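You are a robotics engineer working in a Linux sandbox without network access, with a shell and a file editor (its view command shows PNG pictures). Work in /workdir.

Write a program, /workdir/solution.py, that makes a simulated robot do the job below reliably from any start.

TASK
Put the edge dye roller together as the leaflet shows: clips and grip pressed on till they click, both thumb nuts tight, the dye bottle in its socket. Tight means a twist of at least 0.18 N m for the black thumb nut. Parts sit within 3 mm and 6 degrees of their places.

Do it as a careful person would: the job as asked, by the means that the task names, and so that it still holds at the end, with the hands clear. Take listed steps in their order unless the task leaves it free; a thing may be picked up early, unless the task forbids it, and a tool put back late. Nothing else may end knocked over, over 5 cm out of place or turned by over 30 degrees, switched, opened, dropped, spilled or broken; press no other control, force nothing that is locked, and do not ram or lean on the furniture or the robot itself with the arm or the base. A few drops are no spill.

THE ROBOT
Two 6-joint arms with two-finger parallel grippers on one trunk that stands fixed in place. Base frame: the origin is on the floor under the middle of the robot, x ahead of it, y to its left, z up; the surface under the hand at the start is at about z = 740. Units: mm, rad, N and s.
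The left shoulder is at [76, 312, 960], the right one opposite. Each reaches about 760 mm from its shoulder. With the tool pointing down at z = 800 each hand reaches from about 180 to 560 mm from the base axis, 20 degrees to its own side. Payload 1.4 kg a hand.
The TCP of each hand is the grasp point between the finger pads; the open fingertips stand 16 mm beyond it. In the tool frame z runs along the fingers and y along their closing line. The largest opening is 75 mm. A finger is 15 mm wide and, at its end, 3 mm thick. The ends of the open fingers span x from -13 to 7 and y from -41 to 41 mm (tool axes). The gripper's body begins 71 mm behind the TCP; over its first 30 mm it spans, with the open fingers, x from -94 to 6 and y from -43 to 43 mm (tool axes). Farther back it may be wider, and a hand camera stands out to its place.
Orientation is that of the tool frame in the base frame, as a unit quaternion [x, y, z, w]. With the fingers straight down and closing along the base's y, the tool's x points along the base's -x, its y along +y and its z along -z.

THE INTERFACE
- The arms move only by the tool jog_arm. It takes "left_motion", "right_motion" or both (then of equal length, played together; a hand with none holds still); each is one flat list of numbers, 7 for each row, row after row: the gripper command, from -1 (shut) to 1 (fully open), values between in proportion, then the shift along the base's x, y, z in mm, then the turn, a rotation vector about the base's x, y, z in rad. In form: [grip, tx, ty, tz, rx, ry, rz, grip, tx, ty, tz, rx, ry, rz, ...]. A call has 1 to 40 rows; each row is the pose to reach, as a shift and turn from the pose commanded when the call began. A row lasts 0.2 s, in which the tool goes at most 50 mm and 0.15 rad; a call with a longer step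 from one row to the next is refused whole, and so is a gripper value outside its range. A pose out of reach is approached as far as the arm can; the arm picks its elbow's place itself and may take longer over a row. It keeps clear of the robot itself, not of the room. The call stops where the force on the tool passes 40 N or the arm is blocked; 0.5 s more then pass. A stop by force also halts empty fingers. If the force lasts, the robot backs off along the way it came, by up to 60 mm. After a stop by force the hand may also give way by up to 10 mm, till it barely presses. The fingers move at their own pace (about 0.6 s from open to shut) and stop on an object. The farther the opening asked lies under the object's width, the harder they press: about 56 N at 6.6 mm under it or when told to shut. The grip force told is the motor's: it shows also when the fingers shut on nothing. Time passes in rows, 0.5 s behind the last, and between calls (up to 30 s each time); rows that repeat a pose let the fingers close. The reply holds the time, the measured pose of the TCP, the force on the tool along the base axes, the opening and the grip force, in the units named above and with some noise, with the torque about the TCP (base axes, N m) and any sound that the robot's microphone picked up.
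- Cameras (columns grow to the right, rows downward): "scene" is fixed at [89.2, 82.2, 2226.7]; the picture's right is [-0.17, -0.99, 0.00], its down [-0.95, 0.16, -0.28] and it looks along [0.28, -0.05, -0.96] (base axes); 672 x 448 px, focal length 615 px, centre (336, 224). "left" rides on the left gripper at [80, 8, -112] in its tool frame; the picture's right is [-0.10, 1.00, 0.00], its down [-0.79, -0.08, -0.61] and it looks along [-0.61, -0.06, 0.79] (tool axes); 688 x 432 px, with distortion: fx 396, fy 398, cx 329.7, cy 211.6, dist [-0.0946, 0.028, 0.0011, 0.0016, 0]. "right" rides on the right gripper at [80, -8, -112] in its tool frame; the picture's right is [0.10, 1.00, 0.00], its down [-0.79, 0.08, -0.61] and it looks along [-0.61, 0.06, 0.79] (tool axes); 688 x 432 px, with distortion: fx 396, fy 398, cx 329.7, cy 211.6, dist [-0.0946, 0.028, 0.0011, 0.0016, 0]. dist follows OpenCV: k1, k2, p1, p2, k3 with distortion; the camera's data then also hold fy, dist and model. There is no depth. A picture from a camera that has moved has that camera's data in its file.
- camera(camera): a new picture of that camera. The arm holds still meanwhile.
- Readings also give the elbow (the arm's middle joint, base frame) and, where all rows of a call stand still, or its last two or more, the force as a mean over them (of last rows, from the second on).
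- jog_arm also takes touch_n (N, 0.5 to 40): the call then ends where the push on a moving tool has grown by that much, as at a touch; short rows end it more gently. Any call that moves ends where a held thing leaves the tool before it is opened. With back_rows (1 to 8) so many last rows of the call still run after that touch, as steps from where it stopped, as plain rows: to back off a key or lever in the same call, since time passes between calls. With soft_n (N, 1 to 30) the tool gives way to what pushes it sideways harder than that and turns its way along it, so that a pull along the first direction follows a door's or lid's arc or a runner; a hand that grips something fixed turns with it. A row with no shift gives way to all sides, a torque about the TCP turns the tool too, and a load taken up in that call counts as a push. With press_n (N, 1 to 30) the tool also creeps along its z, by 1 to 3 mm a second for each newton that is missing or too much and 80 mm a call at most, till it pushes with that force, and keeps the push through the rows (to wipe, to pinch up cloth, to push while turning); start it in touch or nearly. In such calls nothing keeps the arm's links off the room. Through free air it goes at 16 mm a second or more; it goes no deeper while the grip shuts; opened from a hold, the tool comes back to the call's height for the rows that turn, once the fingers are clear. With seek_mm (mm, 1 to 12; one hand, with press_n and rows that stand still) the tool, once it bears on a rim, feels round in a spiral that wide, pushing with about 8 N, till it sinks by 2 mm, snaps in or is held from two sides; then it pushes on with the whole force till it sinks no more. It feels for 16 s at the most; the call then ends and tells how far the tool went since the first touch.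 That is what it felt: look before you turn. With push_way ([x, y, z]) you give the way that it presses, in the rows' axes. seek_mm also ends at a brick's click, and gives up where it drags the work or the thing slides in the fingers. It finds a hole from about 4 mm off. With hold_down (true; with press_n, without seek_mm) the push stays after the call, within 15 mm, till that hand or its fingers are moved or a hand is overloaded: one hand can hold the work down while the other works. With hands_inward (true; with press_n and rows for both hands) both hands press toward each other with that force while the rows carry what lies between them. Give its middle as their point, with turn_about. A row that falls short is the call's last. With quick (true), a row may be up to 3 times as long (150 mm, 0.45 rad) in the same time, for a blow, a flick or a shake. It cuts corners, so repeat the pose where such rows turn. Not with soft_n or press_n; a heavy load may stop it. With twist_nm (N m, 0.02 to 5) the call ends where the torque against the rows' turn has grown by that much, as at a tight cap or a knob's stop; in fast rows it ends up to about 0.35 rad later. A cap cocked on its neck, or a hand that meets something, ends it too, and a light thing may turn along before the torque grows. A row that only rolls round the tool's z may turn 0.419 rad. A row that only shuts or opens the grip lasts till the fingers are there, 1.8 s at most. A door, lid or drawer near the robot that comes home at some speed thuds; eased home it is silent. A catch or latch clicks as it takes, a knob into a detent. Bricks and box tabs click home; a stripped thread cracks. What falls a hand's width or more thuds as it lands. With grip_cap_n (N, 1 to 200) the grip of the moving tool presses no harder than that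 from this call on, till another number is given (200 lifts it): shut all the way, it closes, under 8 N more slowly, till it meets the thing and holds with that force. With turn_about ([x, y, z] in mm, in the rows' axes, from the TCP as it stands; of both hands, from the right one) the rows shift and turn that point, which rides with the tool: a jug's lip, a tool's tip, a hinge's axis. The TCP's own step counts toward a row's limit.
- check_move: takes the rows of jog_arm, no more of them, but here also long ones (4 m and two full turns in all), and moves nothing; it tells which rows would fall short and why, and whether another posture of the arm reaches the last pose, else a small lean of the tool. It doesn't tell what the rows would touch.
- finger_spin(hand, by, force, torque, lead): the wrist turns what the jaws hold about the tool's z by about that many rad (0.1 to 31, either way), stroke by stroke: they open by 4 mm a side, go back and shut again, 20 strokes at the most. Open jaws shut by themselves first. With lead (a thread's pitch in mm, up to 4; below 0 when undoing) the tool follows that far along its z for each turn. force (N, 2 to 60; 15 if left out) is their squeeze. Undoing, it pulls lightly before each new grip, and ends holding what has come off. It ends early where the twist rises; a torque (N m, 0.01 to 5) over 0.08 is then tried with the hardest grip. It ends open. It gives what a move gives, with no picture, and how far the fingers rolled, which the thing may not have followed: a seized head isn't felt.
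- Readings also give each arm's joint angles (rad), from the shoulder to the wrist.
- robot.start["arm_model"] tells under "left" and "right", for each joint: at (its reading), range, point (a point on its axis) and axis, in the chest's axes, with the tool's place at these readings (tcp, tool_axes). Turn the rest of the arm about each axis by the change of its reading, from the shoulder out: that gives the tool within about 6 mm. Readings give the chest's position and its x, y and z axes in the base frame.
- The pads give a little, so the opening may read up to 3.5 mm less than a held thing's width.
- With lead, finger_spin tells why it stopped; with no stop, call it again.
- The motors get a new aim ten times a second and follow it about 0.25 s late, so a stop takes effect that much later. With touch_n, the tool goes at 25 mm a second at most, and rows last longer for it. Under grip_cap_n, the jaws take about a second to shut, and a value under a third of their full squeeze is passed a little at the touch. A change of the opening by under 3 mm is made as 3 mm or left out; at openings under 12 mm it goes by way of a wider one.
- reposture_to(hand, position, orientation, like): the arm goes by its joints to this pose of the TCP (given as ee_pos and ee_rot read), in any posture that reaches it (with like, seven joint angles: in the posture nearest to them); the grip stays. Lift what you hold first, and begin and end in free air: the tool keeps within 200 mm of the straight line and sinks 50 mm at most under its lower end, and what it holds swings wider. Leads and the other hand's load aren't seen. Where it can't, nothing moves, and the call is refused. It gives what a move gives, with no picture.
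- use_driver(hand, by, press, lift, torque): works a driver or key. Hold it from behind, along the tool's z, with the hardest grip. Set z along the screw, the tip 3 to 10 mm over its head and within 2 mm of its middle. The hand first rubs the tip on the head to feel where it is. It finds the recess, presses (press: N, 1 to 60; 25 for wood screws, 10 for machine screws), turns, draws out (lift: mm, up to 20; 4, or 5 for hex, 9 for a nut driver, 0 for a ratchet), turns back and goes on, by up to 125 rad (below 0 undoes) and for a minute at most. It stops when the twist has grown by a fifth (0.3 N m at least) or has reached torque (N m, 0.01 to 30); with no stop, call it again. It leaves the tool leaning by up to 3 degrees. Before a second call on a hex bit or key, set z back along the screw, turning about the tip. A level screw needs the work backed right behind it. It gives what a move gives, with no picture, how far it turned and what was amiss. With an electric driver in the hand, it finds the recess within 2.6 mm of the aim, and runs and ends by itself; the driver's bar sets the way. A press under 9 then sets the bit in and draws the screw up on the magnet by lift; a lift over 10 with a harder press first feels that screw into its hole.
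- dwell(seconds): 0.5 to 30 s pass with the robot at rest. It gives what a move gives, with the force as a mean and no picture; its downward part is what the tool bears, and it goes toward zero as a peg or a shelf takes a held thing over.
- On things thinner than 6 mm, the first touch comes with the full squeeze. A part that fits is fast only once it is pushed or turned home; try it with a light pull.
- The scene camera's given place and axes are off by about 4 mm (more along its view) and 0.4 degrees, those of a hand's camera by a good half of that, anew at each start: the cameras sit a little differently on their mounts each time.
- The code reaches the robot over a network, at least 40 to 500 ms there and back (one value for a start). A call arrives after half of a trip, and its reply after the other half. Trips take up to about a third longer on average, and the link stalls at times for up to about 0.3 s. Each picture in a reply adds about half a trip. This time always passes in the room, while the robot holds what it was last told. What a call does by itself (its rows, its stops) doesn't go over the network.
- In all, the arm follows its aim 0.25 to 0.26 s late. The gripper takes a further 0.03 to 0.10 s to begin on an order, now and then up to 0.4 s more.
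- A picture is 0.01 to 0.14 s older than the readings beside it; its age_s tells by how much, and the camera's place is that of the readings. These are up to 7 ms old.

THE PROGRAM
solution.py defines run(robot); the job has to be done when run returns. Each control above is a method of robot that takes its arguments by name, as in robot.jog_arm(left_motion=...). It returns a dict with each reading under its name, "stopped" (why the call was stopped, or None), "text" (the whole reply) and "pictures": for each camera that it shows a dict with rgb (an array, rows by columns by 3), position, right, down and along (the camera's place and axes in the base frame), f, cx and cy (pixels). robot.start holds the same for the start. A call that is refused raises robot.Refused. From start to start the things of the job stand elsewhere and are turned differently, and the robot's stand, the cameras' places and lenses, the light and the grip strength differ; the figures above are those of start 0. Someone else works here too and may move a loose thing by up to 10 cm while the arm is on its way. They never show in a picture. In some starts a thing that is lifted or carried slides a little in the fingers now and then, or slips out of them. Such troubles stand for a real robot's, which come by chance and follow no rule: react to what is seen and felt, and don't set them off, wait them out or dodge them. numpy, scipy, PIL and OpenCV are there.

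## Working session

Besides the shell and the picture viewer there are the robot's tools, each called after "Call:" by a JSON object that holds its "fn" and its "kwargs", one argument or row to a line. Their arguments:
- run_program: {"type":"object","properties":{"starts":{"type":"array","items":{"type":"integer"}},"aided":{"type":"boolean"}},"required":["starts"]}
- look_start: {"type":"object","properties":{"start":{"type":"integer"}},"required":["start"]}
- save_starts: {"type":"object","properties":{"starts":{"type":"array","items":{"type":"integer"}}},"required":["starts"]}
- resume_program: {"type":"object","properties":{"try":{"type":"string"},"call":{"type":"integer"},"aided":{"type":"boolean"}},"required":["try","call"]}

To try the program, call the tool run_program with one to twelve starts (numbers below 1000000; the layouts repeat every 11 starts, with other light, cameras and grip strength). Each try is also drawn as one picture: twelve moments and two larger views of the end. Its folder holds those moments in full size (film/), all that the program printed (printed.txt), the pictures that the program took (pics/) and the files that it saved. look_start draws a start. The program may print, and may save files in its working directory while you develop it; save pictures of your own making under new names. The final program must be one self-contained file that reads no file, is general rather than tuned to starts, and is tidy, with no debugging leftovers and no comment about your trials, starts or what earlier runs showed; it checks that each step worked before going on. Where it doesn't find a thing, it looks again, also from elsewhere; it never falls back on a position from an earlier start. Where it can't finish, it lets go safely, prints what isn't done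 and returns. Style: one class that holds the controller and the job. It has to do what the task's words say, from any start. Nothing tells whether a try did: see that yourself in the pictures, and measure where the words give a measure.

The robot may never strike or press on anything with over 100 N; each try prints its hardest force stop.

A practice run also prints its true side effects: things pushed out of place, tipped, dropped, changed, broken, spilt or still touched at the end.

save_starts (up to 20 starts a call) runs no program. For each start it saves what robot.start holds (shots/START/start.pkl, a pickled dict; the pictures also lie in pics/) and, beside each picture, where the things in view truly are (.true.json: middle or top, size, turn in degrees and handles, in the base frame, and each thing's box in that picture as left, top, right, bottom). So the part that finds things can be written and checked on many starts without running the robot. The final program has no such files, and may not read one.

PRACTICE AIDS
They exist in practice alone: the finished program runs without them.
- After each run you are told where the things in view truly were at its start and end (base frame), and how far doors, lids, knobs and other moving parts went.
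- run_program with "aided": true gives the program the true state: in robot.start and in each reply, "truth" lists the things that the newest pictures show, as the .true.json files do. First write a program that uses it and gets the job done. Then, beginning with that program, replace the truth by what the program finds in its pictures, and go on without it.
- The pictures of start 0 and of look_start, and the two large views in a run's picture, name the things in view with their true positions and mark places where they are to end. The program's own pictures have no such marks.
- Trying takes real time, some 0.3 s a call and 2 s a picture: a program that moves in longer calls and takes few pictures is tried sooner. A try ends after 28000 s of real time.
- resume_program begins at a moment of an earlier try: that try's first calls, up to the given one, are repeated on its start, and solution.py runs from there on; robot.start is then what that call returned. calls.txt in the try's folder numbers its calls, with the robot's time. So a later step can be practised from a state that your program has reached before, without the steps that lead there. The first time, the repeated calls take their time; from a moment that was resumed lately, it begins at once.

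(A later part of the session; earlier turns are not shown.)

View /workdir/tmp/a.png

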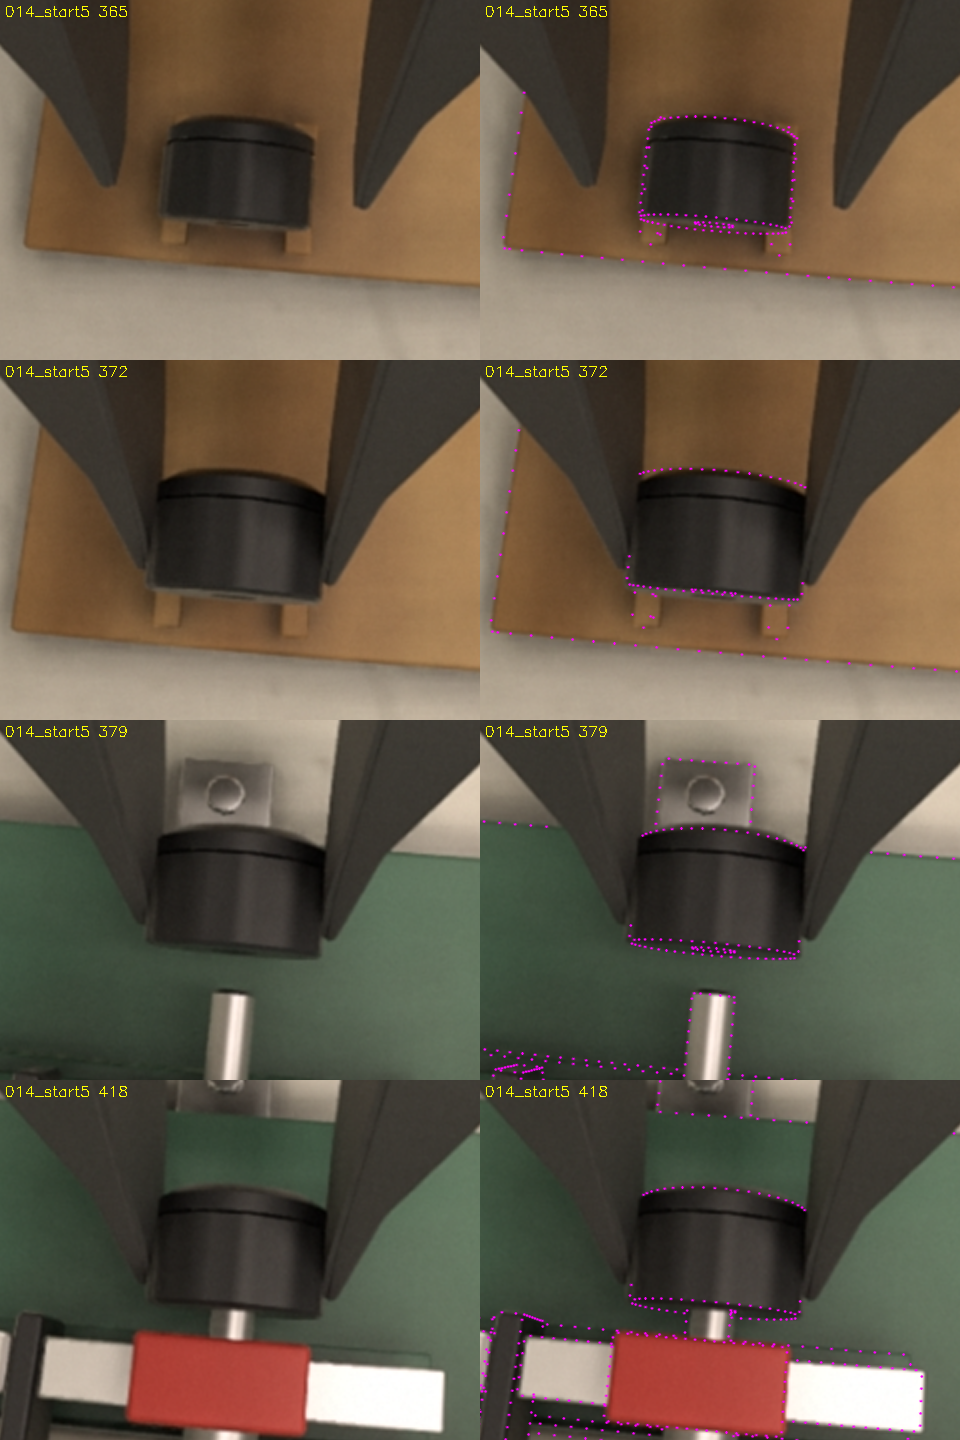

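```bash
cd /workdir; cat > dev/tab.py <<'E'
import sys,re,glob,collections
R=collections.defaultdict(list)
for d in sorted(glob.glob(f'/workdir/runs/{sys.argv[1]}_start*'),key=lambda d:int(d.split('start')[-1])):
    cur=None
    for l in open(d+'/log.txt'):
        m=re.match(r'\[(\d+) (\d+)s\] (lined up|in|peck|wiggle|released|press|lower) (\w+) (\d) (\(.*?\))(\(.*?\))(.*)',l)
        if not m: continue
        n,t,w,k,seat,p,r,rest=m.groups()
        if w=='lined up': cur=[d.split('start')[-1],n,seat,p,0,'','']; R[k].append(cur)
        elif cur is None: continue
        elif w=='peck': cur[4]+=1
        elif w=='wiggle': cur[6]+=' w'+rest.split(']')[1].split()[0]
        elif w=='in': cur[5]='in '+p+r
        elif w=='press': cur[6]+=' p'+rest.split()[0]
        elif w=='released': cur[6]+=' rel'+p+r+rest.rstrip()
for k in R:
    if len(sys.argv)>2 and k not in sys.argv[2:]: continue
    print('##',k)
    for c in R[k]: print(*c)
E
python3 dev/tab.py 014
```

```text
## trough
0 68 0 (-0.8 0.2 20.1) 0 in (4.0 -1.4 2.7)(0.3 -0.0 -0.1)  w2.98 rel(3.0 -0.9 -0.4)(0.3 0.2 -0.1) 0.62 0.62 [ 0.1 -0.9 -0.2]
1 53 0 (-1.2 -0.5 19.2) 0 in (3.7 1.2 -0.4)(-0.0 -0.1 -0.0)  w3.1 rel(3.4 1.2 -0.8)(1.5 0.0 0.7) 0.59 0.59 [ 0.9  0.8 -0.3]
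3 54 0 (-1.4 0.2 19.7) 4 in (3.3 0.8 0.9)(0.2 0.1 -0.1)  w3.55 rel(1.6 0.8 0.3)(0.1 0.9 -0.1) 0.65 0.65 [1.  0.8 0.4]
4 124 0 (0.6 0.0 22.6) 4 in (4.4 0.6 0.2)(0.1 -0.2 0.0)  w3.76 rel(2.7 0.6 -0.2)(0.3 1.0 0.1) 0.63 0.62 [1.6 0.6 0. ]
5 56 0 (-1.5 0.5 18.6) 7  
5 77 0 (-1.1 -0.4 21.5) 0 in (4.2 1.1 -0.4)(0.3 -0.1 -0.1)  w8.13 w3.62 rel(2.5 1.0 -0.4)(0.3 0.6 -0.0) 0.66 0.64 [ 1.2  0.9 -0.2]
6 149 0 (-0.6 0.4 21.6) 0 in (4.3 -0.9 -0.5)(0.2 -0.1 0.1)  w3.2 rel(3.7 -0.8 -0.6)(0.4 0.7 0.2) 0.58 0.53 [ 0.3 -0.8 -0.3]
7 53 0 (0.4 -0.0 20.9) 10 in (3.2 1.2 0.7)(0.3 -0.2 -0.2)  w2.52 rel(1.8 1.0 -0.5)(0.4 0.6 -0.4) 0.63 0.64 [ 1.   0.9 -0.4]
8 82 0 (0.0 -0.2 18.4) 0 in (1.7 0.6 -0.3)(0.0 -0.3 0.1)  w10.79 w4.21 rel(0.4 -0.6 -1.1)(0.2 -0.0 -0.0) 0.60 0.63 [-0.  -0.7 -0.6]
9 56 0 (0.7 0.5 19.3) 2 in (2.4 0.6 0.7)(0.0 0.2 -0.1)  w3.68 rel(-0.2 0.8 -0.8)(0.0 0.2 -0.2) 0.59 0.61 [-0.6  0.8 -0.5]
10 112 0 (-0.4 -0.5 18.7) 0 in (4.4 1.5 -0.1)(0.1 -0.2 -0.1)  w3.46 rel(3.5 1.0 -0.1)(0.2 0.8 -0.3) 0.67 0.67 [2.3 1.  0.1]
## cheek
0 97 1 (0.3 1.0 18.7) 0 in (1.7 -1.6 -0.4)(0.1 -0.3 -0.1)  rel(1.1 -0.7 -0.8)(-1.1 -0.5 -0.0) 0.84 0.82 [-0.  -0.2 -0.1]
0 125 0 (-0.4 -0.2 18.4) 1 in (0.6 -0.7 0.6)(0.1 -0.1 0.0)  rel(-0.5 -0.8 0.3)(-0.7 -0.3 0.2) 0.72 0.72 [-0.2 -0.8  0.2]
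1 84 1 (-0.0 -0.4 19.1) 2 in (-1.8 0.2 -0.7)(0.0 0.0 0.1)  rel(-1.9 0.2 0.2)(0.3 -0.3 -0.3) 0.58 0.59 [-0.2  0.1 -0.2]
3 90 1 (-0.3 0.3 20.7) 0 in (1.7 -0.2 0.5)(0.4 -0.2 -0.1)  rel(0.9 -2.1 -0.3)(-2.6 -0.4 -0.1) 0.84 0.79 [ 0.2 -0.9 -0. ]
3 123 0 (-0.4 -0.0 18.7) 0 in (1.9 0.5 0.3)(0.2 -0.1 -0.1)  rel(1.0 -0.3 -0.1)(0.0 -0.4 0.0) 0.72 0.72 [ 0.  -0.2  0.2]
4 162 1 (-1.3 0.2 20.5) 0 in (-0.0 0.2 0.7)(-0.3 -0.2 -0.0)  rel(0.9 -0.2 -0.7)(-0.3 -0.4 -0.1) 0.73 0.73 [ 0.1 -0.1 -0.2]
4 196 0 (-0.4 0.5 20.0) 2 in (2.7 -0.0 -0.3)(0.2 -0.0 0.1)  rel(1.8 -1.0 -0.6)(-1.1 -0.3 0.1) 0.76 0.77 [-0.2 -0.3  0.1]
5 133 1 (-0.5 -0.3 19.5) 0 in (1.3 0.1 -0.2)(-0.0 0.1 -0.0)  rel(1.8 -0.5 -2.1)(0.1 -0.4 0.0) 0.78 0.77 [-0.4 -0.2 -0.5]
5 160 0 (-1.4 -0.0 20.7) 0 in (2.3 0.5 -0.2)(0.4 -0.1 0.2)  rel(2.1 -0.3 -1.0)(0.2 -0.6 0.1) 0.77 0.76 [-0.2 -0.2 -0.1]
6 183 1 (-0.4 -0.4 19.3) 0 in (0.6 -1.2 -0.7)(0.1 0.0 -0.1)  rel(0.2 -1.3 -0.6)(-2.0 -0.5 -0.0) 0.81 0.78 [-0.3 -0.6 -0.2]
6 210 0 (-0.2 0.9 20.5) 1 in (-0.7 0.8 0.8)(0.1 0.1 0.1)  rel(0.0 -0.1 -0.8)(-0.2 -0.4 0.0) 0.74 0.75 [-0.4 -0.1 -0.5]
7 97 1 (-1.1 0.6 18.7) 0 in (0.9 1.0 0.8)(0.3 0.1 -0.1)  rel(0.9 0.1 -0.0)(-0.6 -0.5 -0.0) 0.76 0.77 [ 0.2 -0.2 -0.1]
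7 123 0 (-0.9 -0.2 17.8) 1 in (-1.6 -0.6 0.5)(0.2 0.0 -0.1)  rel(-1.5 -0.9 0.9)(-1.4 0.3 0.3) 0.80 0.78 [-0.1 -0.8  0.2]
8 121 1 (0.3 -0.6 22.6) 0 in (2.3 0.3 -0.3)(0.5 -0.2 -0.1)  rel(1.3 -1.5 -0.6)(-1.5 -0.5 0.0) 0.82 0.82 [ 0.1 -1.4  0. ]
8 147 0 (-1.0 -0.7 17.1) 1 in (3.3 0.9 0.2)(0.3 -0.1 0.0)  rel(2.6 -0.7 -0.9)(-0.1 -0.6 0.2) 0.72 0.71 [-0.  -0.5  0.1]
9 89 1 (-1.2 -0.0 18.5) 0 in (-1.7 0.2 2.0)(-0.0 -0.1 -0.2)  rel(-1.8 -0.1 1.2)(-0.7 0.0 0.0) 0.79 0.79 [-0.5 -0.1 -0.1]
9 116 0 (0.8 0.2 19.4) 0 in (0.7 -0.4 1.2)(0.1 0.1 0.1)  rel(-0.7 -0.3 0.5)(-0.3 0.1 -0.0) 0.70 0.70 [-0.2 -0.2  0. ]
10 143 0 (0.8 0.4 19.4) 0 in (0.3 0.4 -1.3)(0.1 0.1 0.2)  rel(1.0 -0.2 -0.8)(0.2 -0.6 -0.0) 0.85 0.85 [ 0.2 -0.1 -0. ]
10 170 1 (0.1 0.4 20.2) 1 in (0.8 0.4 -0.9)(0.2 0.1 -0.1)  rel(0.6 -0.1 -0.5)(0.4 -0.4 0.0) 0.83 0.83 [ 0.1 -0.   0. ]
## roller
0 155 0 (1.0 0.0 23.4) 0 in (-0.9 0.6 0.8)(0.1 -0.0 0.1)  rel(-0.2 0.9 -0.0)(-0.2 0.0 -0.4) 0.54 0.53 [-0.1  0.9 -0.1]
3 154 0 (-0.2 0.6 22.8) 0 in (0.0 0.3 1.5)(0.1 -0.0 -0.0)  rel(-0.2 0.4 0.7)(0.2 -0.0 0.1) 0.48 0.47 [0.1 0.4 0.3]
4 232 0 (-0.5 -0.5 21.3) 0 in (-0.3 1.0 0.2)(0.1 -0.0 0.1)  rel(-0.5 1.1 0.5)(-0.3 -0.0 -0.1) 0.53 0.53 [-0.3  1.1  0.2]
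5 195 0 (-1.1 -0.1 21.7) 0 in (0.3 0.0 0.3)(-0.1 0.0 -0.0)  rel(-0.2 -0.4 0.1)(-0.1 0.0 -0.1) 0.52 0.53 [-0.2 -0.4  0.1]
6 241 0 (-0.8 1.0 21.2) 0 in (0.3 -2.0 0.1)(0.1 0.0 0.1)  rel(-0.3 -1.3 0.2)(-0.2 -0.0 0.4) 0.56 0.55 [-0.3 -1.2  0.2]
7 154 0 (-0.7 -0.1 23.3) 0 in (-0.1 1.4 1.7)(0.1 -0.0 -0.1)  rel(-1.1 0.4 0.7)(-0.0 -0.0 -0.2) 0.57 0.58 [-0.9  0.4  0.5]
8 179 0 (-0.6 0.5 24.5) 0 in (0.6 -1.9 1.0)(0.1 -0.0 -0.2)  rel(0.3 -1.0 0.4)(-0.2 0.0 -0.1) 0.50 0.49 [ 0.4 -0.9  0.1]
9 147 0 (-0.9 0.1 19.7) 0 in (0.8 -0.7 1.9)(-0.1 -0.0 0.2)  rel(-0.3 -0.4 0.6)(-0.1 -0.0 0.2) 0.50 0.50 [-0.1 -0.4  0.3]
10 204 0 (-1.4 0.2 22.7) 0 in (-0.2 -0.2 0.6)(0.0 0.0 0.1)  rel(-1.1 -0.5 0.3)(-0.1 0.0 0.3) 0.46 0.45 [-0.8 -0.6  0.1]
## wiper
0 186 0 (0.4 0.8 22.4) 0 in (1.1 -1.2 4.6)(0.4 0.1 -0.0)  rel(0.5 -0.6 0.5)(0.1 -1.2 0.2) 0.51 0.52 [ 1.1 -0.6  0.3]
3 189 0 (-1.1 -0.5 20.8) 6 in (2.2 1.6 3.8)(0.4 -0.1 0.1)  rel(1.0 0.5 0.1)(-0.1 -1.5 0.2) 0.54 0.53 [0.7 0.4 0.2]
4 261 0 (-0.7 0.4 21.2) 2 in (2.0 1.3 -0.1)(0.3 0.1 0.3)  rel(1.4 0.6 -0.3)(0.3 -2.0 0.6) 0.51 0.51 [0.8 0.6 0. ]
5 230 0 (-0.6 -0.2 23.1) 1 in (2.1 2.5 2.3)(0.0 -0.4 -0.1)  rel(0.9 2.0 0.0)(-0.1 -2.8 -0.0) 0.53 0.52 [0.8 1.9 0.1]
6 277 0 (-0.4 0.2 21.2) 0 in (1.6 -1.1 -0.4)(-0.1 -0.0 -0.1)  rel(1.8 0.4 -0.8)(0.2 -2.7 0.5) 0.53 0.53 [ 1.3  0.4 -0.2]
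7 184 0 (-0.3 -0.7 22.9) 5 in (1.4 0.4 3.1)(0.2 -0.0 -0.1)  rel(1.5 -1.2 -0.2)(0.2 -2.6 0.4) 0.48 0.49 [ 1.4 -1.2 -0.2]
8 213 0 (0.0 -2.7 24.7) 0 in (1.5 0.8 0.6)(0.1 -0.0 0.0)  rel(1.1 -0.2 -0.0)(-0.1 -1.3 0.0) 0.54 0.54 [ 0.7 -0.2  0.1]
9 175 0 (-1.2 -0.2 21.6) 0 in (2.4 0.5 1.7)(0.1 -0.1 -0.1)  rel(1.4 0.4 -0.7)(0.2 -2.0 0.2) 0.55 0.53 [ 1.1  0.4 -0.3]
10 241 0 (0.3 -0.0 22.2) 0 in (1.4 0.8 -1.2)(-0.1 0.2 -0.1)  rel(1.3 0.5 -1.5)(-0.4 -1.6 -0.0) 0.55 0.54 [ 0.8  0.5 -0.6]
## clip
0 261 0 (0.6 -1.1 9.3) 0 in (-0.9 0.1 -0.9)(-0.0 -0.1 -0.1)  w1.97 p22 p26
0 346 1 (-0.1 0.2 10.7) 0 in (-0.0 -1.4 0.9)(0.1 0.1 -0.1)  w2.35 p22 p26
3 227 1 (-0.6 -0.4 12.3) 0 in (1.8 0.4 0.5)(0.1 -0.2 -0.0)  w3.44 p22 p26
3 287 0 (-0.5 -1.0 11.3) 0 in (-0.6 -0.4 0.9)(0.0 -0.1 0.0)  w1.91 p22
4 298 0 (0.6 0.4 12.2) 0 in (-0.3 1.0 1.2)(-0.0 0.0 0.1)  w2.44 p22
4 391 1 (-0.4 0.6 11.8) 0 in (-1.8 1.2 0.6)(-0.2 0.0 -0.0)  w3.66 p22
5 282 1 (-0.4 -0.5 12.3) 0 in (1.8 -0.2 -0.3)(0.2 -0.2 0.0)  w3.33 p22 p26
5 342 0 (-0.8 -0.2 11.3) 1 in (-1.5 -0.5 1.2)(0.1 -0.1 0.1)  w6.57 w2.16 p22
6 305 1 (0.1 -0.9 12.8) 0 in (1.0 -0.3 -0.0)(0.0 0.1 0.0)  w2.37 p22
6 337 0 (0.0 -0.8 11.2) 0 in (-0.1 -0.4 0.5)(-0.1 0.1 0.1)  w3.28 p22
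7 225 1 (-0.6 -0.0 9.6) 0 in (0.8 0.9 0.8)(-0.1 -0.2 0.2)  w2.09 p22
7 261 0 (-0.3 -0.7 10.8) 0 in (0.7 0.1 1.1)(0.2 0.0 -0.0)  w3.02 p22 p26 p30
8 251 0 (0.5 -0.2 13.0) 0 in (-0.8 -0.2 0.6)(0.1 -0.1 -0.1)  w2.14 p22 p26
8 284 1 (-1.2 0.4 9.1) 0 in (-1.7 -0.0 2.6)(-0.0 -0.1 -0.1)  w3.28 p22
9 210 0 (-1.2 0.1 8.8) 0 in (-2.1 0.4 -2.7)(-0.0 -0.1 -0.1)  w2.99 p22 p26
9 270 1 (0.1 1.1 10.2) 0 in (-0.8 -0.2 1.2)(0.1 0.0 -0.2)  w1.08 p22 p26
10 276 1 (-0.2 0.2 9.8) 0 in (-1.1 -0.1 1.5)(-0.1 -0.4 -0.1)  w1.57 p22
10 304 0 (-0.3 -0.7 10.2) 0 in (-0.8 -0.6 1.9)(0.1 -0.5 -0.1)  w2.1 p22
## grip
0 387 0 (1.0 -20.8 -0.5) 0 in (-0.0 2.5 -0.8)(-0.4 0.0 0.2)  p16 p20
3 315 0 (-0.3 -19.4 -0.4) 0 in (-1.3 1.7 -3.8)(-0.0 0.0 0.0)  p16 p20
4 428 0 (-0.6 -20.1 -0.4) 1 in (-1.3 3.1 -2.3)(-0.2 0.0 -0.0)  p16 p20
5 379 0 (0.3 -20.7 0.2) 14  
5 400 0 (0.4 -21.9 0.9) 9 in (-1.6 2.2 -3.4)(-0.3 -0.0 -0.0)  p16
6 364 0 (-0.5 -19.0 1.2) 0 in (0.4 3.4 -0.9)(0.3 0.0 0.2)  p16 p20
7 296 0 (-0.0 -19.2 -0.7) 0 in (-0.6 3.8 -1.0)(0.0 0.0 0.4)  p16 p20
8 318 0 (-0.3 -18.6 -0.8) 1 in (-0.3 1.7 -2.3)(0.1 -0.0 -0.1)  p16 p20
9 300 0 (0.7 -20.4 -1.0) 1 in (-1.4 2.8 1.0)(-0.1 -0.0 -0.1)  p16 p20
10 342 0 (-2.1 -20.8 -2.7) 1 in (0.4 4.1 0.2)(-0.5 -0.0 -0.1)  p16 p20
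## plate
0 447 0 (-0.7 0.1 24.5) 1 in (0.5 -0.3 1.2)(0.2 -0.0 -0.2)  rel(0.1 1.0 0.3)(-0.2 -0.1 -0.4) 0.82 0.82 [0.1 1.  0.2]
4 482 0 (0.6 -0.4 23.6) 0 in (0.7 0.8 2.3)(0.2 0.2 -0.0)  rel(0.6 0.7 0.5)(-0.3 -0.1 0.0) 0.84 0.84 [0.7 0.8 0.3]
7 490 0 (-0.7 0.5 24.0) 0 in (1.5 -1.0 1.1)(0.1 -0.0 -0.1)  rel(1.3 -0.0 0.1)(-0.1 0.1 -0.0) 0.70 0.70 [ 1.1 -0.   0.1]
10 379 0 (-1.4 0.4 24.4) 0 in (1.9 -1.1 1.0)(0.2 -0.2 0.1)  rel(1.2 -0.9 -0.1)(-0.1 -0.1 -0.1) 0.80 0.80 [ 0.8 -0.9 -0. ]
## fence
0 477 0 (-1.4 0.5 18.8) 3 in (1.5 -0.6 0.2)(-0.1 0.3 0.1)  rel(0.6 0.3 0.4)(-0.7 0.1 0.3) 0.69 0.66 [0.4 0.4 0.2]
4 509 0 (-0.5 -0.2 19.6) 0 in (1.2 0.7 0.1)(0.1 -0.1 -0.1)  rel(1.0 0.5 -0.5)(-0.1 -0.3 0.1) 0.74 0.73 [0.4 0.4 0. ]
7 517 0 (0.4 -0.0 21.2) 0 in (1.3 0.2 -0.2)(-0.0 -0.1 0.0)  rel(2.7 0.8 -0.4)(0.5 -0.1 0.1) 0.52 0.48 [ 1.2  0.7 -0.1]
10 435 0 (0.2 -0.5 22.6) 0 in (1.0 -1.3 0.9)(0.3 0.3 -0.2)  rel(0.8 -0.8 0.5)(0.2 -0.2 -0.1) 0.83 0.82 [ 0.8 -0.8  0.3]
## nut
0 520 0 (0.5 0.6 17.2) 0 in (-0.6 0.8 7.9)(0.3 0.3 0.0)  w1.78 rel(0.1 0.7 8.2)(0.3 -0.7 -0.0) 0.60 0.61 [ 0.2 -0.3 -0.4] rel(-0.1 0.0 -0.1)(-0.6 0.7 -0.0) 0.60 0.60 [ 0.   0.1 -0.1] rel(0.1 0.0 -0.1)(-0.6 0.3 -0.0) 0.61 0.62 [ 0.1  0.1 -0.1] rel(-0.1 0.0 -0.0)(-0.3 0.4 -0.0) 0.60 0.61 [-0.   0.1  0.1] rel(0.1 0.0 -0.1)(-0.8 0.2 -0.0) 0.61 0.60 [0.  0.1 0.1] rel(-0.0 -0.1 -0.1)(-0.8 0.6 -0.0) 0.61 0.61 [0.1 0.1 0.1] rel(-0.1 0.2 -0.0)(-0.1 0.9 0.0) 0.58 0.59 [0.  0.  0.3] rel(0.1 0.2 -0.0)(0.1 0.1 0.0) 0.62 0.61 [0.1 0.  0.1] rel(-0.1 0.1 -0.0)(-0.3 0.8 0.0) 0.60 0.61 [0.  0.1 0.1]
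4 541 0 (-0.2 -1.9 12.8) 6 in (-0.9 1.7 6.5)(0.0 -0.1 -0.0)  w8.23 w1.79 rel(-0.1 1.4 7.2)(2.7 0.3 -0.0) 0.65 0.61 [-0.1  0.6  0.9] rel(0.0 -0.3 0.1)(-0.3 -0.7 -0.0) 0.66 0.65 [-0.1 -0.2 -0.2]
4 686 1 (-0.3 -0.6 16.6) 0 in (0.2 0.6 5.4)(0.1 -0.1 -0.0)  w2.56 rel(-0.2 -0.2 6.0)(0.5 -0.6 -0.0) 0.71 0.71 [-0.3 -0.2  0.1] rel(0.1 -0.4 -0.2)(-0.4 -0.8 -0.0) 0.74 0.74 [-0.  -0.2 -0.3]
7 545 0 (0.0 -0.3 16.5) 2 in (-2.0 -0.2 6.8)(-0.3 -0.2 0.0)  w7.86 w0.23 rel(-1.0 -0.2 6.2)(0.3 -0.5 0.0) 0.69 0.69 [-0.5  0.1 -0.2] rel(0.2 0.0 -0.1)(-0.6 -1.1 0.0) 0.56 0.56 [-0.1 -0.1  0. ]
7 723 1 (-0.5 0.1 13.9) 0 in (-0.1 0.6 6.8)(-0.0 -0.1 0.0)  w0.87 rel(-0.4 0.7 6.5)(-0.3 -0.8 0.0) 0.71 0.72 [-0.2  0.5  0.4] rel(0.4 0.1 -0.1)(0.1 -0.9 0.0) 0.63 0.64 [ 0.  -0.1  0.1]
10 477 0 (-1.2 0.2 16.8) 0 in (-0.0 1.0 5.8)(-0.0 -0.0 0.0)  w0.02 rel(-0.4 0.8 6.4)(-0.5 -0.3 0.0) 0.73 0.72 [-0.2  0.4 -0. ] rel(-0.1 0.1 -0.3)(-0.3 -0.7 0.0) 0.55 0.55 [ 0.1  0.1 -0.7] rel(-0.2 0.2 -0.3)(-0.2 -0.4 0.0) 0.56 0.56 [ 0.1  0.2 -0.8]
10 721 1 (-0.9 -0.7 16.4) 0 in (1.2 -0.6 5.6)(-0.3 -0.1 0.0)  w0.06 rel(-0.6 -0.2 6.4)(-0.2 -1.3 0.0) 0.68 0.68 [-0.6 -0.2  0.4] rel(0.2 0.1 -0.1)(0.1 -1.0 -0.0) 0.67 0.69 [-0.  -0.  -0.2]
## bottle
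4 899 0 (-1.0 -1.0 22.9) 0 in (-0.5 -1.9 0.3)(-0.1 -0.1 0.0)  rel(-0.4 -0.1 -0.2)(0.4 0.3 -0.0) 0.56 0.56 [-0.4  0.   0. ]
7 998 0 (-0.6 0.6 21.0) 0 in (1.8 -0.5 0.7)(-0.1 -0.0 0.0)  rel(-0.0 0.4 0.8)(-0.1 -0.0 0.0) 0.53 0.53 [-0.3  0.6  0.6]
10 879 0 (-0.6 -0.4 22.3) 0 in (1.3 -1.9 1.4)(0.2 -0.0 -0.0)  rel(0.6 -1.1 2.1)(0.3 -0.1 -0.0) 0.53 0.52 [ 0.5 -0.7  0.6]
```

```bash
cd /workdir; awk '/== fit the trough/{f=1} /== fit the cheek/{f=0} f' runs/014_start1/log.txt | cut -c1-200; for s in 0 10; do echo "### $s"; awk '/== tighten/{f=1} f' runs/014_start$s/log.txt | grep -v '^       pic' | cut -c1-180 | head -46; done
```

```text
[37 105s] == fit the trough
[37 105s] PICK trough (261.0 144.6 740.0)(121.2 -0.1 -0.1) right seat 0 cost 5.9 w 52 skew (0 0 0) z (-0.37 0.61 -0.71) x (0.37 -0.60 -0.71) -> z (0.71 -0.00 -0.71) x (-0.71 0.00 -0.71)
       pic39 r trough:0.69(-3.6 2.8 0.8)1.0
       pic42 r trough:0.64(-0.3 0.4 1.8)0.2
       pic44 r trough:0.68(-0.0 0.0 0.4)0.1
       pic46 r trough:0.67(-0.6 0.1 0.5)0.1
       pic49 r trough:0.66(0.7 -0.4 0.0)0.7
[49 126s] held open 50.8 vs plan (0.1 -0.2 -0.6)(0.7 0.2 0.3)
       pic51 r parts b:0.62(3.8 -1.4 -4.8)0.6 wiper:0.60(0.2 0.9 0.8)0.7 trough:0.59(0.7 0.1 -0.1)0.2 base:0.64(-0.7 -1.0 -0.2)0.2
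       pic53 r parts b:0.58(0.3 0.3 -0.3)0.1 wiper:0.63(0.2 0.3 0.1)0.4 trough:0.65(-0.2 0.1 0.0)0.4 base:0.63(-0.3 -0.5 0.1)0.1
[53 135s] lined up trough 0 (-1.2 -0.5 19.2)(0.3 0.3 -0.1) F (-0.5 0.2 1.0) lag (-0.9 -0.3 -0.4)
[54 138s] lower trough 0 (0.1 -0.2 15.0)(0.1 0.1 -0.2) F (-1.0 0.3 -0.3) lag (0.0 -0.0 0.9)
[55 139s] lower trough 0 (0.9 0.3 11.6)(0.0 -0.2 -0.1) F (-1.8 -0.8 1.8) lag (0.6 0.4 1.7)
[56 141s] lower trough 0 (-0.8 0.1 6.1)(-0.1 0.1 -0.1) F (-0.8 0.0 0.2) lag (1.2 0.8 1.7)
[57 143s] lower trough 0 (1.5 0.2 2.8)(0.1 -0.5 -0.1) F (2.4 0.8 0.2) lag (3.1 0.7 3.7)
[58 145s] lower trough 0 (2.0 -0.3 0.1)(0.2 -0.5 -0.2) F (-0.2 -0.7 1.5) lag (3.6 0.2 4.4)
[59 147s] lower trough 0 (4.0 1.0 -0.2)(0.3 -0.7 -0.1) F (-0.1 -0.4 2.0) lag (5.4 1.4 6.9)
[62 154s] wiggle trough 0 (3.5 0.7 -0.3)(0.0 -0.1 -0.1) [1.  4.1] 3.1 F (-0.6 0.8 0.0) lag (4.8 0.7 4.0)
[63 157s] in trough 0 (3.7 1.2 -0.4)(-0.0 -0.1 -0.0) 0 F (-1.8 -1.7 0.9) lag (2.6 1.1 2.5)
       pic69 r parts b:0.62(-0.2 1.2 -1.3)0.2 wiper:0.59(0.4 0.2 0.0)0.3 base:0.67(-0.1 -0.3 -0.1)0.1 trough:0.59(-0.1 0.4 -0.8)1.7
[69 163s] released trough 0 (3.4 1.2 -0.8)(1.5 0.0 0.7) 0.59 0.59 [ 0.9  0.8 -0.3]
       trough:0.58(0.8 0.7 -0.2)0.5
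### 0
[533 1044s] == tighten the nut
[533 1044s] strokes nut 0 (0.1 -0.2 6.1)(-0.3 -0.0 -0.0) right 315 195 7.5
[542 1067s] stroke nut 0 (0.5 -0.3 7.0)(0.2 0.8 0.0) 0 True 195.0 [ 0.02 -0.14  0.05] [-0.3  0.1 -0.6] [-0.3 -0.6 -0.7]
[545 1082s] stroke nut 0 (0.5 -0.2 6.3)(0.4 0.8 0.0) 1 True 390.0 [-0.07  0.26  0.02] [3.3 3.1 1.9] [-2.1  2.1 -3. ]
[547 1097s] stroke nut 0 (0.5 -0.2 5.8)(0.4 0.8 0.0) 2 True 585.0 [-0.05  0.2   0.07] [5.2 5.  1.2] [-2.2  2.3 -2.6]
[549 1112s] stroke nut 0 (0.5 -0.2 5.2)(0.4 0.8 0.0) 3 True 780.0 [-0.13  0.24  0.05] [3.3 2.4 0.9] [-2.   1.7 -3.8]
[551 1127s] stroke nut 0 (0.5 -0.2 4.7)(0.4 0.8 0.0) 4 True 975.0 [ 0.06 -0.09  0.04] [0.2 1.1 0.3] [-1.6  0.4 -3.1]
[554 1142s] stroke nut 0 (0.5 -0.2 4.2)(0.4 0.9 0.0) 5 True 1170.0 [-0.03  0.26  0.08] [3.2 2.4 1.2] [-1.9  1.5 -2.6]
[556 1157s] stroke nut 0 (0.5 -0.2 3.6)(0.4 0.9 0.0) 6 True 1365.0 [-0.08  0.19  0.03] [2.4 1.9 0.7] [-1.7  1.3 -3. ]
[558 1173s] stroke nut 0 (0.5 -0.2 3.1)(0.4 0.9 0.0) 7 True 1560.0 [-0.16  0.38  0.07] [3.2 2.2 1. ] [-1.8  1.1 -3.2]
[560 1188s] stroke nut 0 (0.5 -0.2 2.6)(0.4 0.9 0.0) 8 True 1755.0 [ 0.22 -0.26 -0.02] [1.2 1.1 0.9] [-1.6  1.4 -3.4]
[563 1203s] stroke nut 0 (0.5 -0.2 2.0)(0.5 0.9 0.0) 9 True 1950.0 [-0.21  0.42  0.04] [5.3 1.7 2.6] [-1.9  1.7 -3.5]
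[565 1218s] stroke nut 0 (0.5 -0.2 1.5)(0.5 0.9 0.0) 10 True 2145.0 [0.02 0.2  0.08] [-1.1 -1.6  0.8] [-2.1  1.8 -3.5]
[567 1227s]    !! stopped in row 8 (right hand): the torque grew by the amount asked; the commanded pose is now the measured one
[567 1227s] stroke nut 0 (0.5 -0.2 0.9)(0.5 0.9 0.0) 11 False 2184.0 [ 0.08 -0.54 -0.15] [-0.1  1.1  0.6] [-0.2 -1.8 -2.4]
[568 1230s] twist [-0.14  0.3   0.19] 26.8
[570 1234s]    !! stopped in row 4 (right hand): the torque grew by the amount asked; the commanded pose is now the measured one
[570 1234s] stroke nut 0 (0.5 -0.2 0.8)(0.5 0.9 0.0) 12 False 2184.0 [ 0.27 -0.38 -0.19] [ 0.  -0.2 -0.3] [ 1.  -1.8 -3.6]
[571 1237s] twist [ 0.18 -0.29  0.23] 26.6
[574 1240s]    !! stopped in row 4 (right hand): the torque grew by the amount asked; the commanded pose is now the measured one
[574 1240s] stroke nut 0 (0.6 -0.1 0.8)(0.5 1.0 0.0) 13 False 2186.6 [ 0.12 -0.07 -0.17] [2.1 2.1 1.7] [ 1.6 -2.  -5.3]
[575 1242s] twist [ 0.22 -0.44  0.22] 26.4
[577 1246s]    !! stopped in row 4 (right hand): the torque grew by the amount asked; the commanded pose is now the measured one
[577 1246s] stroke nut 0 (0.6 -0.1 0.8)(0.5 1.0 0.0) 14 False 2186.6 [ 0.25 -0.27 -0.28] [1.1 1.1 0.9] [ 1.  -1.6 -5.4]
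[578 1248s] twist [-0.4   0.32  0.19] 26.4
[580 1251s]    !! stopped in row 4 (right hand): the torque grew by the amount asked; the commanded pose is now the measured one
[580 1251s] stroke nut 0 (0.6 -0.1 0.8)(0.5 1.0 0.0) 15 False 2186.6 [-0.06  0.01 -0.17] [-0.7  2.  -0.5] [ 0.1 -1.1 -7.1]
[581 1254s] twist [ 0.26 -0.24  0.26] 26.4
[583 1257s]    !! stopped in row 4 (right hand): the torque grew by the amount asked; the commanded pose is now the measured one
[583 1257s] stroke nut 0 (0.6 -0.1 0.8)(0.5 1.0 0.0) 16 False 2186.6 [ 0.07 -0.13 -0.16] [-0.2  0.2  1.2] [ 0.1 -0.9  1.1]
[584 1260s] twist [-0.24  0.22  0.15] 26.2
[587 1263s]    !! stopped in row 4 (right hand): the torque grew by the amount asked; the commanded pose is now the measured one
[587 1263s] stroke nut 0 (0.5 -0.1 0.9)(0.5 1.1 0.0) 17 False 2189.2 [ 0.27 -0.15 -0.22] [-0.2 -0.7  2.8] [ 0.4 -0.6 -2.3]
[588 1265s] twist [ 0.29 -0.23  0.17] 26.4
[589 1267s] LOST nut does not get tight
[589 1267s] MISHAP the nut does not get tight
[590 1269s] == find the nut
[592 1274s] recognise nut (464 -21 830) 50 0.61 (462.5 -21.6 817.4)(-43.8 -0.5 -0.8) 
       nut:0.61(-0.9 -0.4 -0.3)1.2
[594 1277s] FOUND nut (462.7 -21.1 816.7)(-45.0 0.2 -0.8)
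[594 1277s] == fit the nut
[596 1280s] released nut 0 (-0.1 0.0 -0.1)(-0.6 0.7 -0.0) 0.60 0.60 [ 0.   0.1 -0.1]
       nut:0.60(0.0 0.1 -0.0)0.4
[596 1280s] == tighten the nut
[596 1280s] strokes nut 0 (0.0 0.1 -0.1)(-0.3 -0.1 -0.0) right 315 195 7.5
[607 1297s]    !! stopped in row 4 (right hand): the torque grew by the amount asked; the commanded pose is now the measured one
### 10
[491 951s] == tighten the nut
[491 951s] strokes nut 0 (-0.1 0.2 5.9)(-0.5 -0.3 0.0) left 270 195 0.0
[499 970s] stroke nut 0 (-0.3 -0.2 6.4)(-0.6 0.3 0.0) 0 True 195.0 [ 0.11 -0.34  0.07] [ 1.1 -0.3  0.8] [ 0.8  0.4 -0.1]
[502 983s] stroke nut 0 (-0.3 -0.2 6.0)(-0.2 0.3 0.0) 1 True 390.0 [ 0.03 -0.3   0.03] [ 2.3 -0.1  0.7] [ 0.7  0.9 -1.6]
[504 996s] stroke nut 0 (-0.3 -0.2 5.5)(-0.2 0.3 0.0) 2 True 585.0 [0.15 0.03 0.05] [-0.4 -0.1  1.8] [ 1.1  2.4 -1.9]
[506 1009s] stroke nut 0 (-0.3 -0.2 5.0)(-0.2 0.3 0.0) 3 True 780.0 [ 0.05 -0.42  0.1 ] [ 0.4 -1.3  2.4] [ 1.   1.5 -0.6]
[508 1023s] stroke nut 0 (-0.3 -0.2 4.4)(-0.2 0.3 0.0) 4 True 975.0 [ 0.05 -0.34  0.02] [ 1.6 -0.8  0.8] [ 0.7  0.9 -1.9]
[511 1037s] stroke nut 0 (-0.4 -0.2 3.9)(0.1 0.3 -0.0) 5 True 1170.0 [ 0.03 -0.28  0.04] [ 0.9 -0.4  1.8] [ 0.9  1.4 -1.1]
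[513 1050s] stroke nut 0 (-0.4 -0.2 3.4)(0.1 0.3 -0.0) 6 True 1365.0 [ 0.   -0.3   0.03] [ 0.1 -0.6  1.3] [ 0.7  0.9 -0.5]
[515 1064s] stroke nut 0 (-0.4 -0.2 2.8)(0.1 0.3 -0.0) 7 True 1560.0 [ 0.08 -0.07  0.02] [ 0.8 -0.7  1.2] [ 0.7  0.9 -1. ]
[517 1077s] stroke nut 0 (-0.4 -0.2 2.3)(0.1 0.3 -0.0) 8 True 1755.0 [ 0.05 -0.36  0.01] [-1.2 -0.4 -0.3] [ 0.5  0.5 -2.2]
[520 1090s] stroke nut 0 (-0.4 -0.1 1.7)(0.4 0.4 -0.0) 9 True 1950.0 [-0.02 -0.64  0.01] [-1.8  0.1  0.9] [ 0.2  0.7 -2. ]
[522 1104s] stroke nut 0 (-0.4 -0.1 1.2)(0.4 0.4 -0.0) 10 True 2145.0 [ 0.07 -0.43  0.03] [ 0.6 -1.   1.1] [ 1.2  1.3 -2. ]
[524 1114s]    !! stopped in row 9 (left hand): the torque grew by the amount asked; the commanded pose is now the measured one
[524 1114s] stroke nut 0 (-0.4 -0.1 0.7)(0.4 0.4 -0.0) 11 False 2191.8 [-0.3  -0.14 -0.06] [0.8 1.2 0.1] [ 0.1 -0.3 -0.9]
[525 1117s] twist [-0.04 -0.09  0.15] 26.4
[527 1121s]    !! stopped in row 4 (left hand): the torque grew by the amount asked; the commanded pose is now the measured one
[527 1121s] stroke nut 0 (-0.4 -0.1 0.5)(0.4 0.4 -0.0) 12 False 2194.4 [-0.03 -0.38 -0.19] [ 1.1 -0.6 -0.6] [ 0.7 -0.9 -1.9]
[528 1124s] twist [-0.04  0.    0.16] 26.7
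[531 1127s]    !! stopped in row 4 (left hand): the torque grew by the amount asked; the commanded pose is now the measured one
[531 1127s] stroke nut 0 (-0.5 -0.1 0.4)(0.5 0.4 -0.0) 13 False 2197.0 [ 0.03 -0.38 -0.18] [ 0.2 -0.3  0.7] [ 1.   0.1 -1.5]
[532 1130s] twist [0.06 0.24 0.16] 26.4
[534 1132s]    !! stopped in row 4 (left hand): the torque grew by the amount asked; the commanded pose is now the measured one
[534 1132s] stroke nut 0 (-0.5 -0.1 0.4)(0.5 0.4 -0.0) 14 False 2197.0 [ 0.02 -0.08 -0.16] [1.5 0.5 0.3] [ 0.8 -0.1 -3.2]
[535 1135s] twist [0.04 0.23 0.18] 26.4
[537 1138s]    !! stopped in row 4 (left hand): the torque grew by the amount asked; the commanded pose is now the measured one
[537 1138s] stroke nut 0 (-0.5 -0.1 0.4)(0.5 0.4 -0.0) 15 False 2197.0 [-0.05  0.02 -0.27] [2.7 0.7 1.4] [ 0.9  0.3 -2.4]
[538 1140s] twist [ 0.04 -0.04  0.18] 26.4
[540 1143s]    !! stopped in row 4 (left hand): the torque grew by the amount asked; the commanded pose is now the measured one
[540 1143s] stroke nut 0 (-0.5 -0.1 0.4)(0.5 0.4 -0.0) 16 False 2197.0 [ 0.05 -0.18 -0.25] [ 1.7  0.4 -0.2] [ 0.5  0.6 -1.8]
[541 1146s] twist [-0.09  0.11  0.15] 26.1
[544 1149s]    !! stopped in row 4 (left hand): the torque grew by the amount asked; the commanded pose is now the measured one
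[544 1149s] stroke nut 0 (-0.5 -0.1 0.5)(0.7 0.4 -0.0) 17 False 2197.0 [-0.04 -0.2  -0.16] [0.1 0.6 0.8] [ 1.1 -0.7 -2.6]
[545 1151s] twist [-0.06  0.41  0.08] 26.4
[546 1153s] LOST nut does not get tight
[546 1153s] MISHAP the nut does not get tight
[547 1155s] == find the nut
[549 1159s] recognise nut (412 229 830) 50 0.67 (412.2 229.9 818.0)(-89.3 0.3 0.5) 
       nut:0.68(0.0 0.5 -0.2)0.8
[551 1162s] FOUND nut (412.2 229.8 817.8)(-89.8 -0.2 0.4)
[551 1162s] == fit the nut
[553 1166s] released nut 0 (-0.1 0.1 -0.3)(-0.3 -0.7 0.0) 0.55 0.55 [ 0.1  0.1 -0.7]
       nut:0.55(0.1 0.0 -0.4)0.7
[553 1166s] == tighten the nut
[553 1166s] strokes nut 0 (0.1 0.0 -0.7)(-0.5 -0.5 0.0) left 270 195 0.0
[562 1179s]    !! stopped in row 4 (left hand): the torque grew by the amount asked; the commanded pose is now the measured one
```

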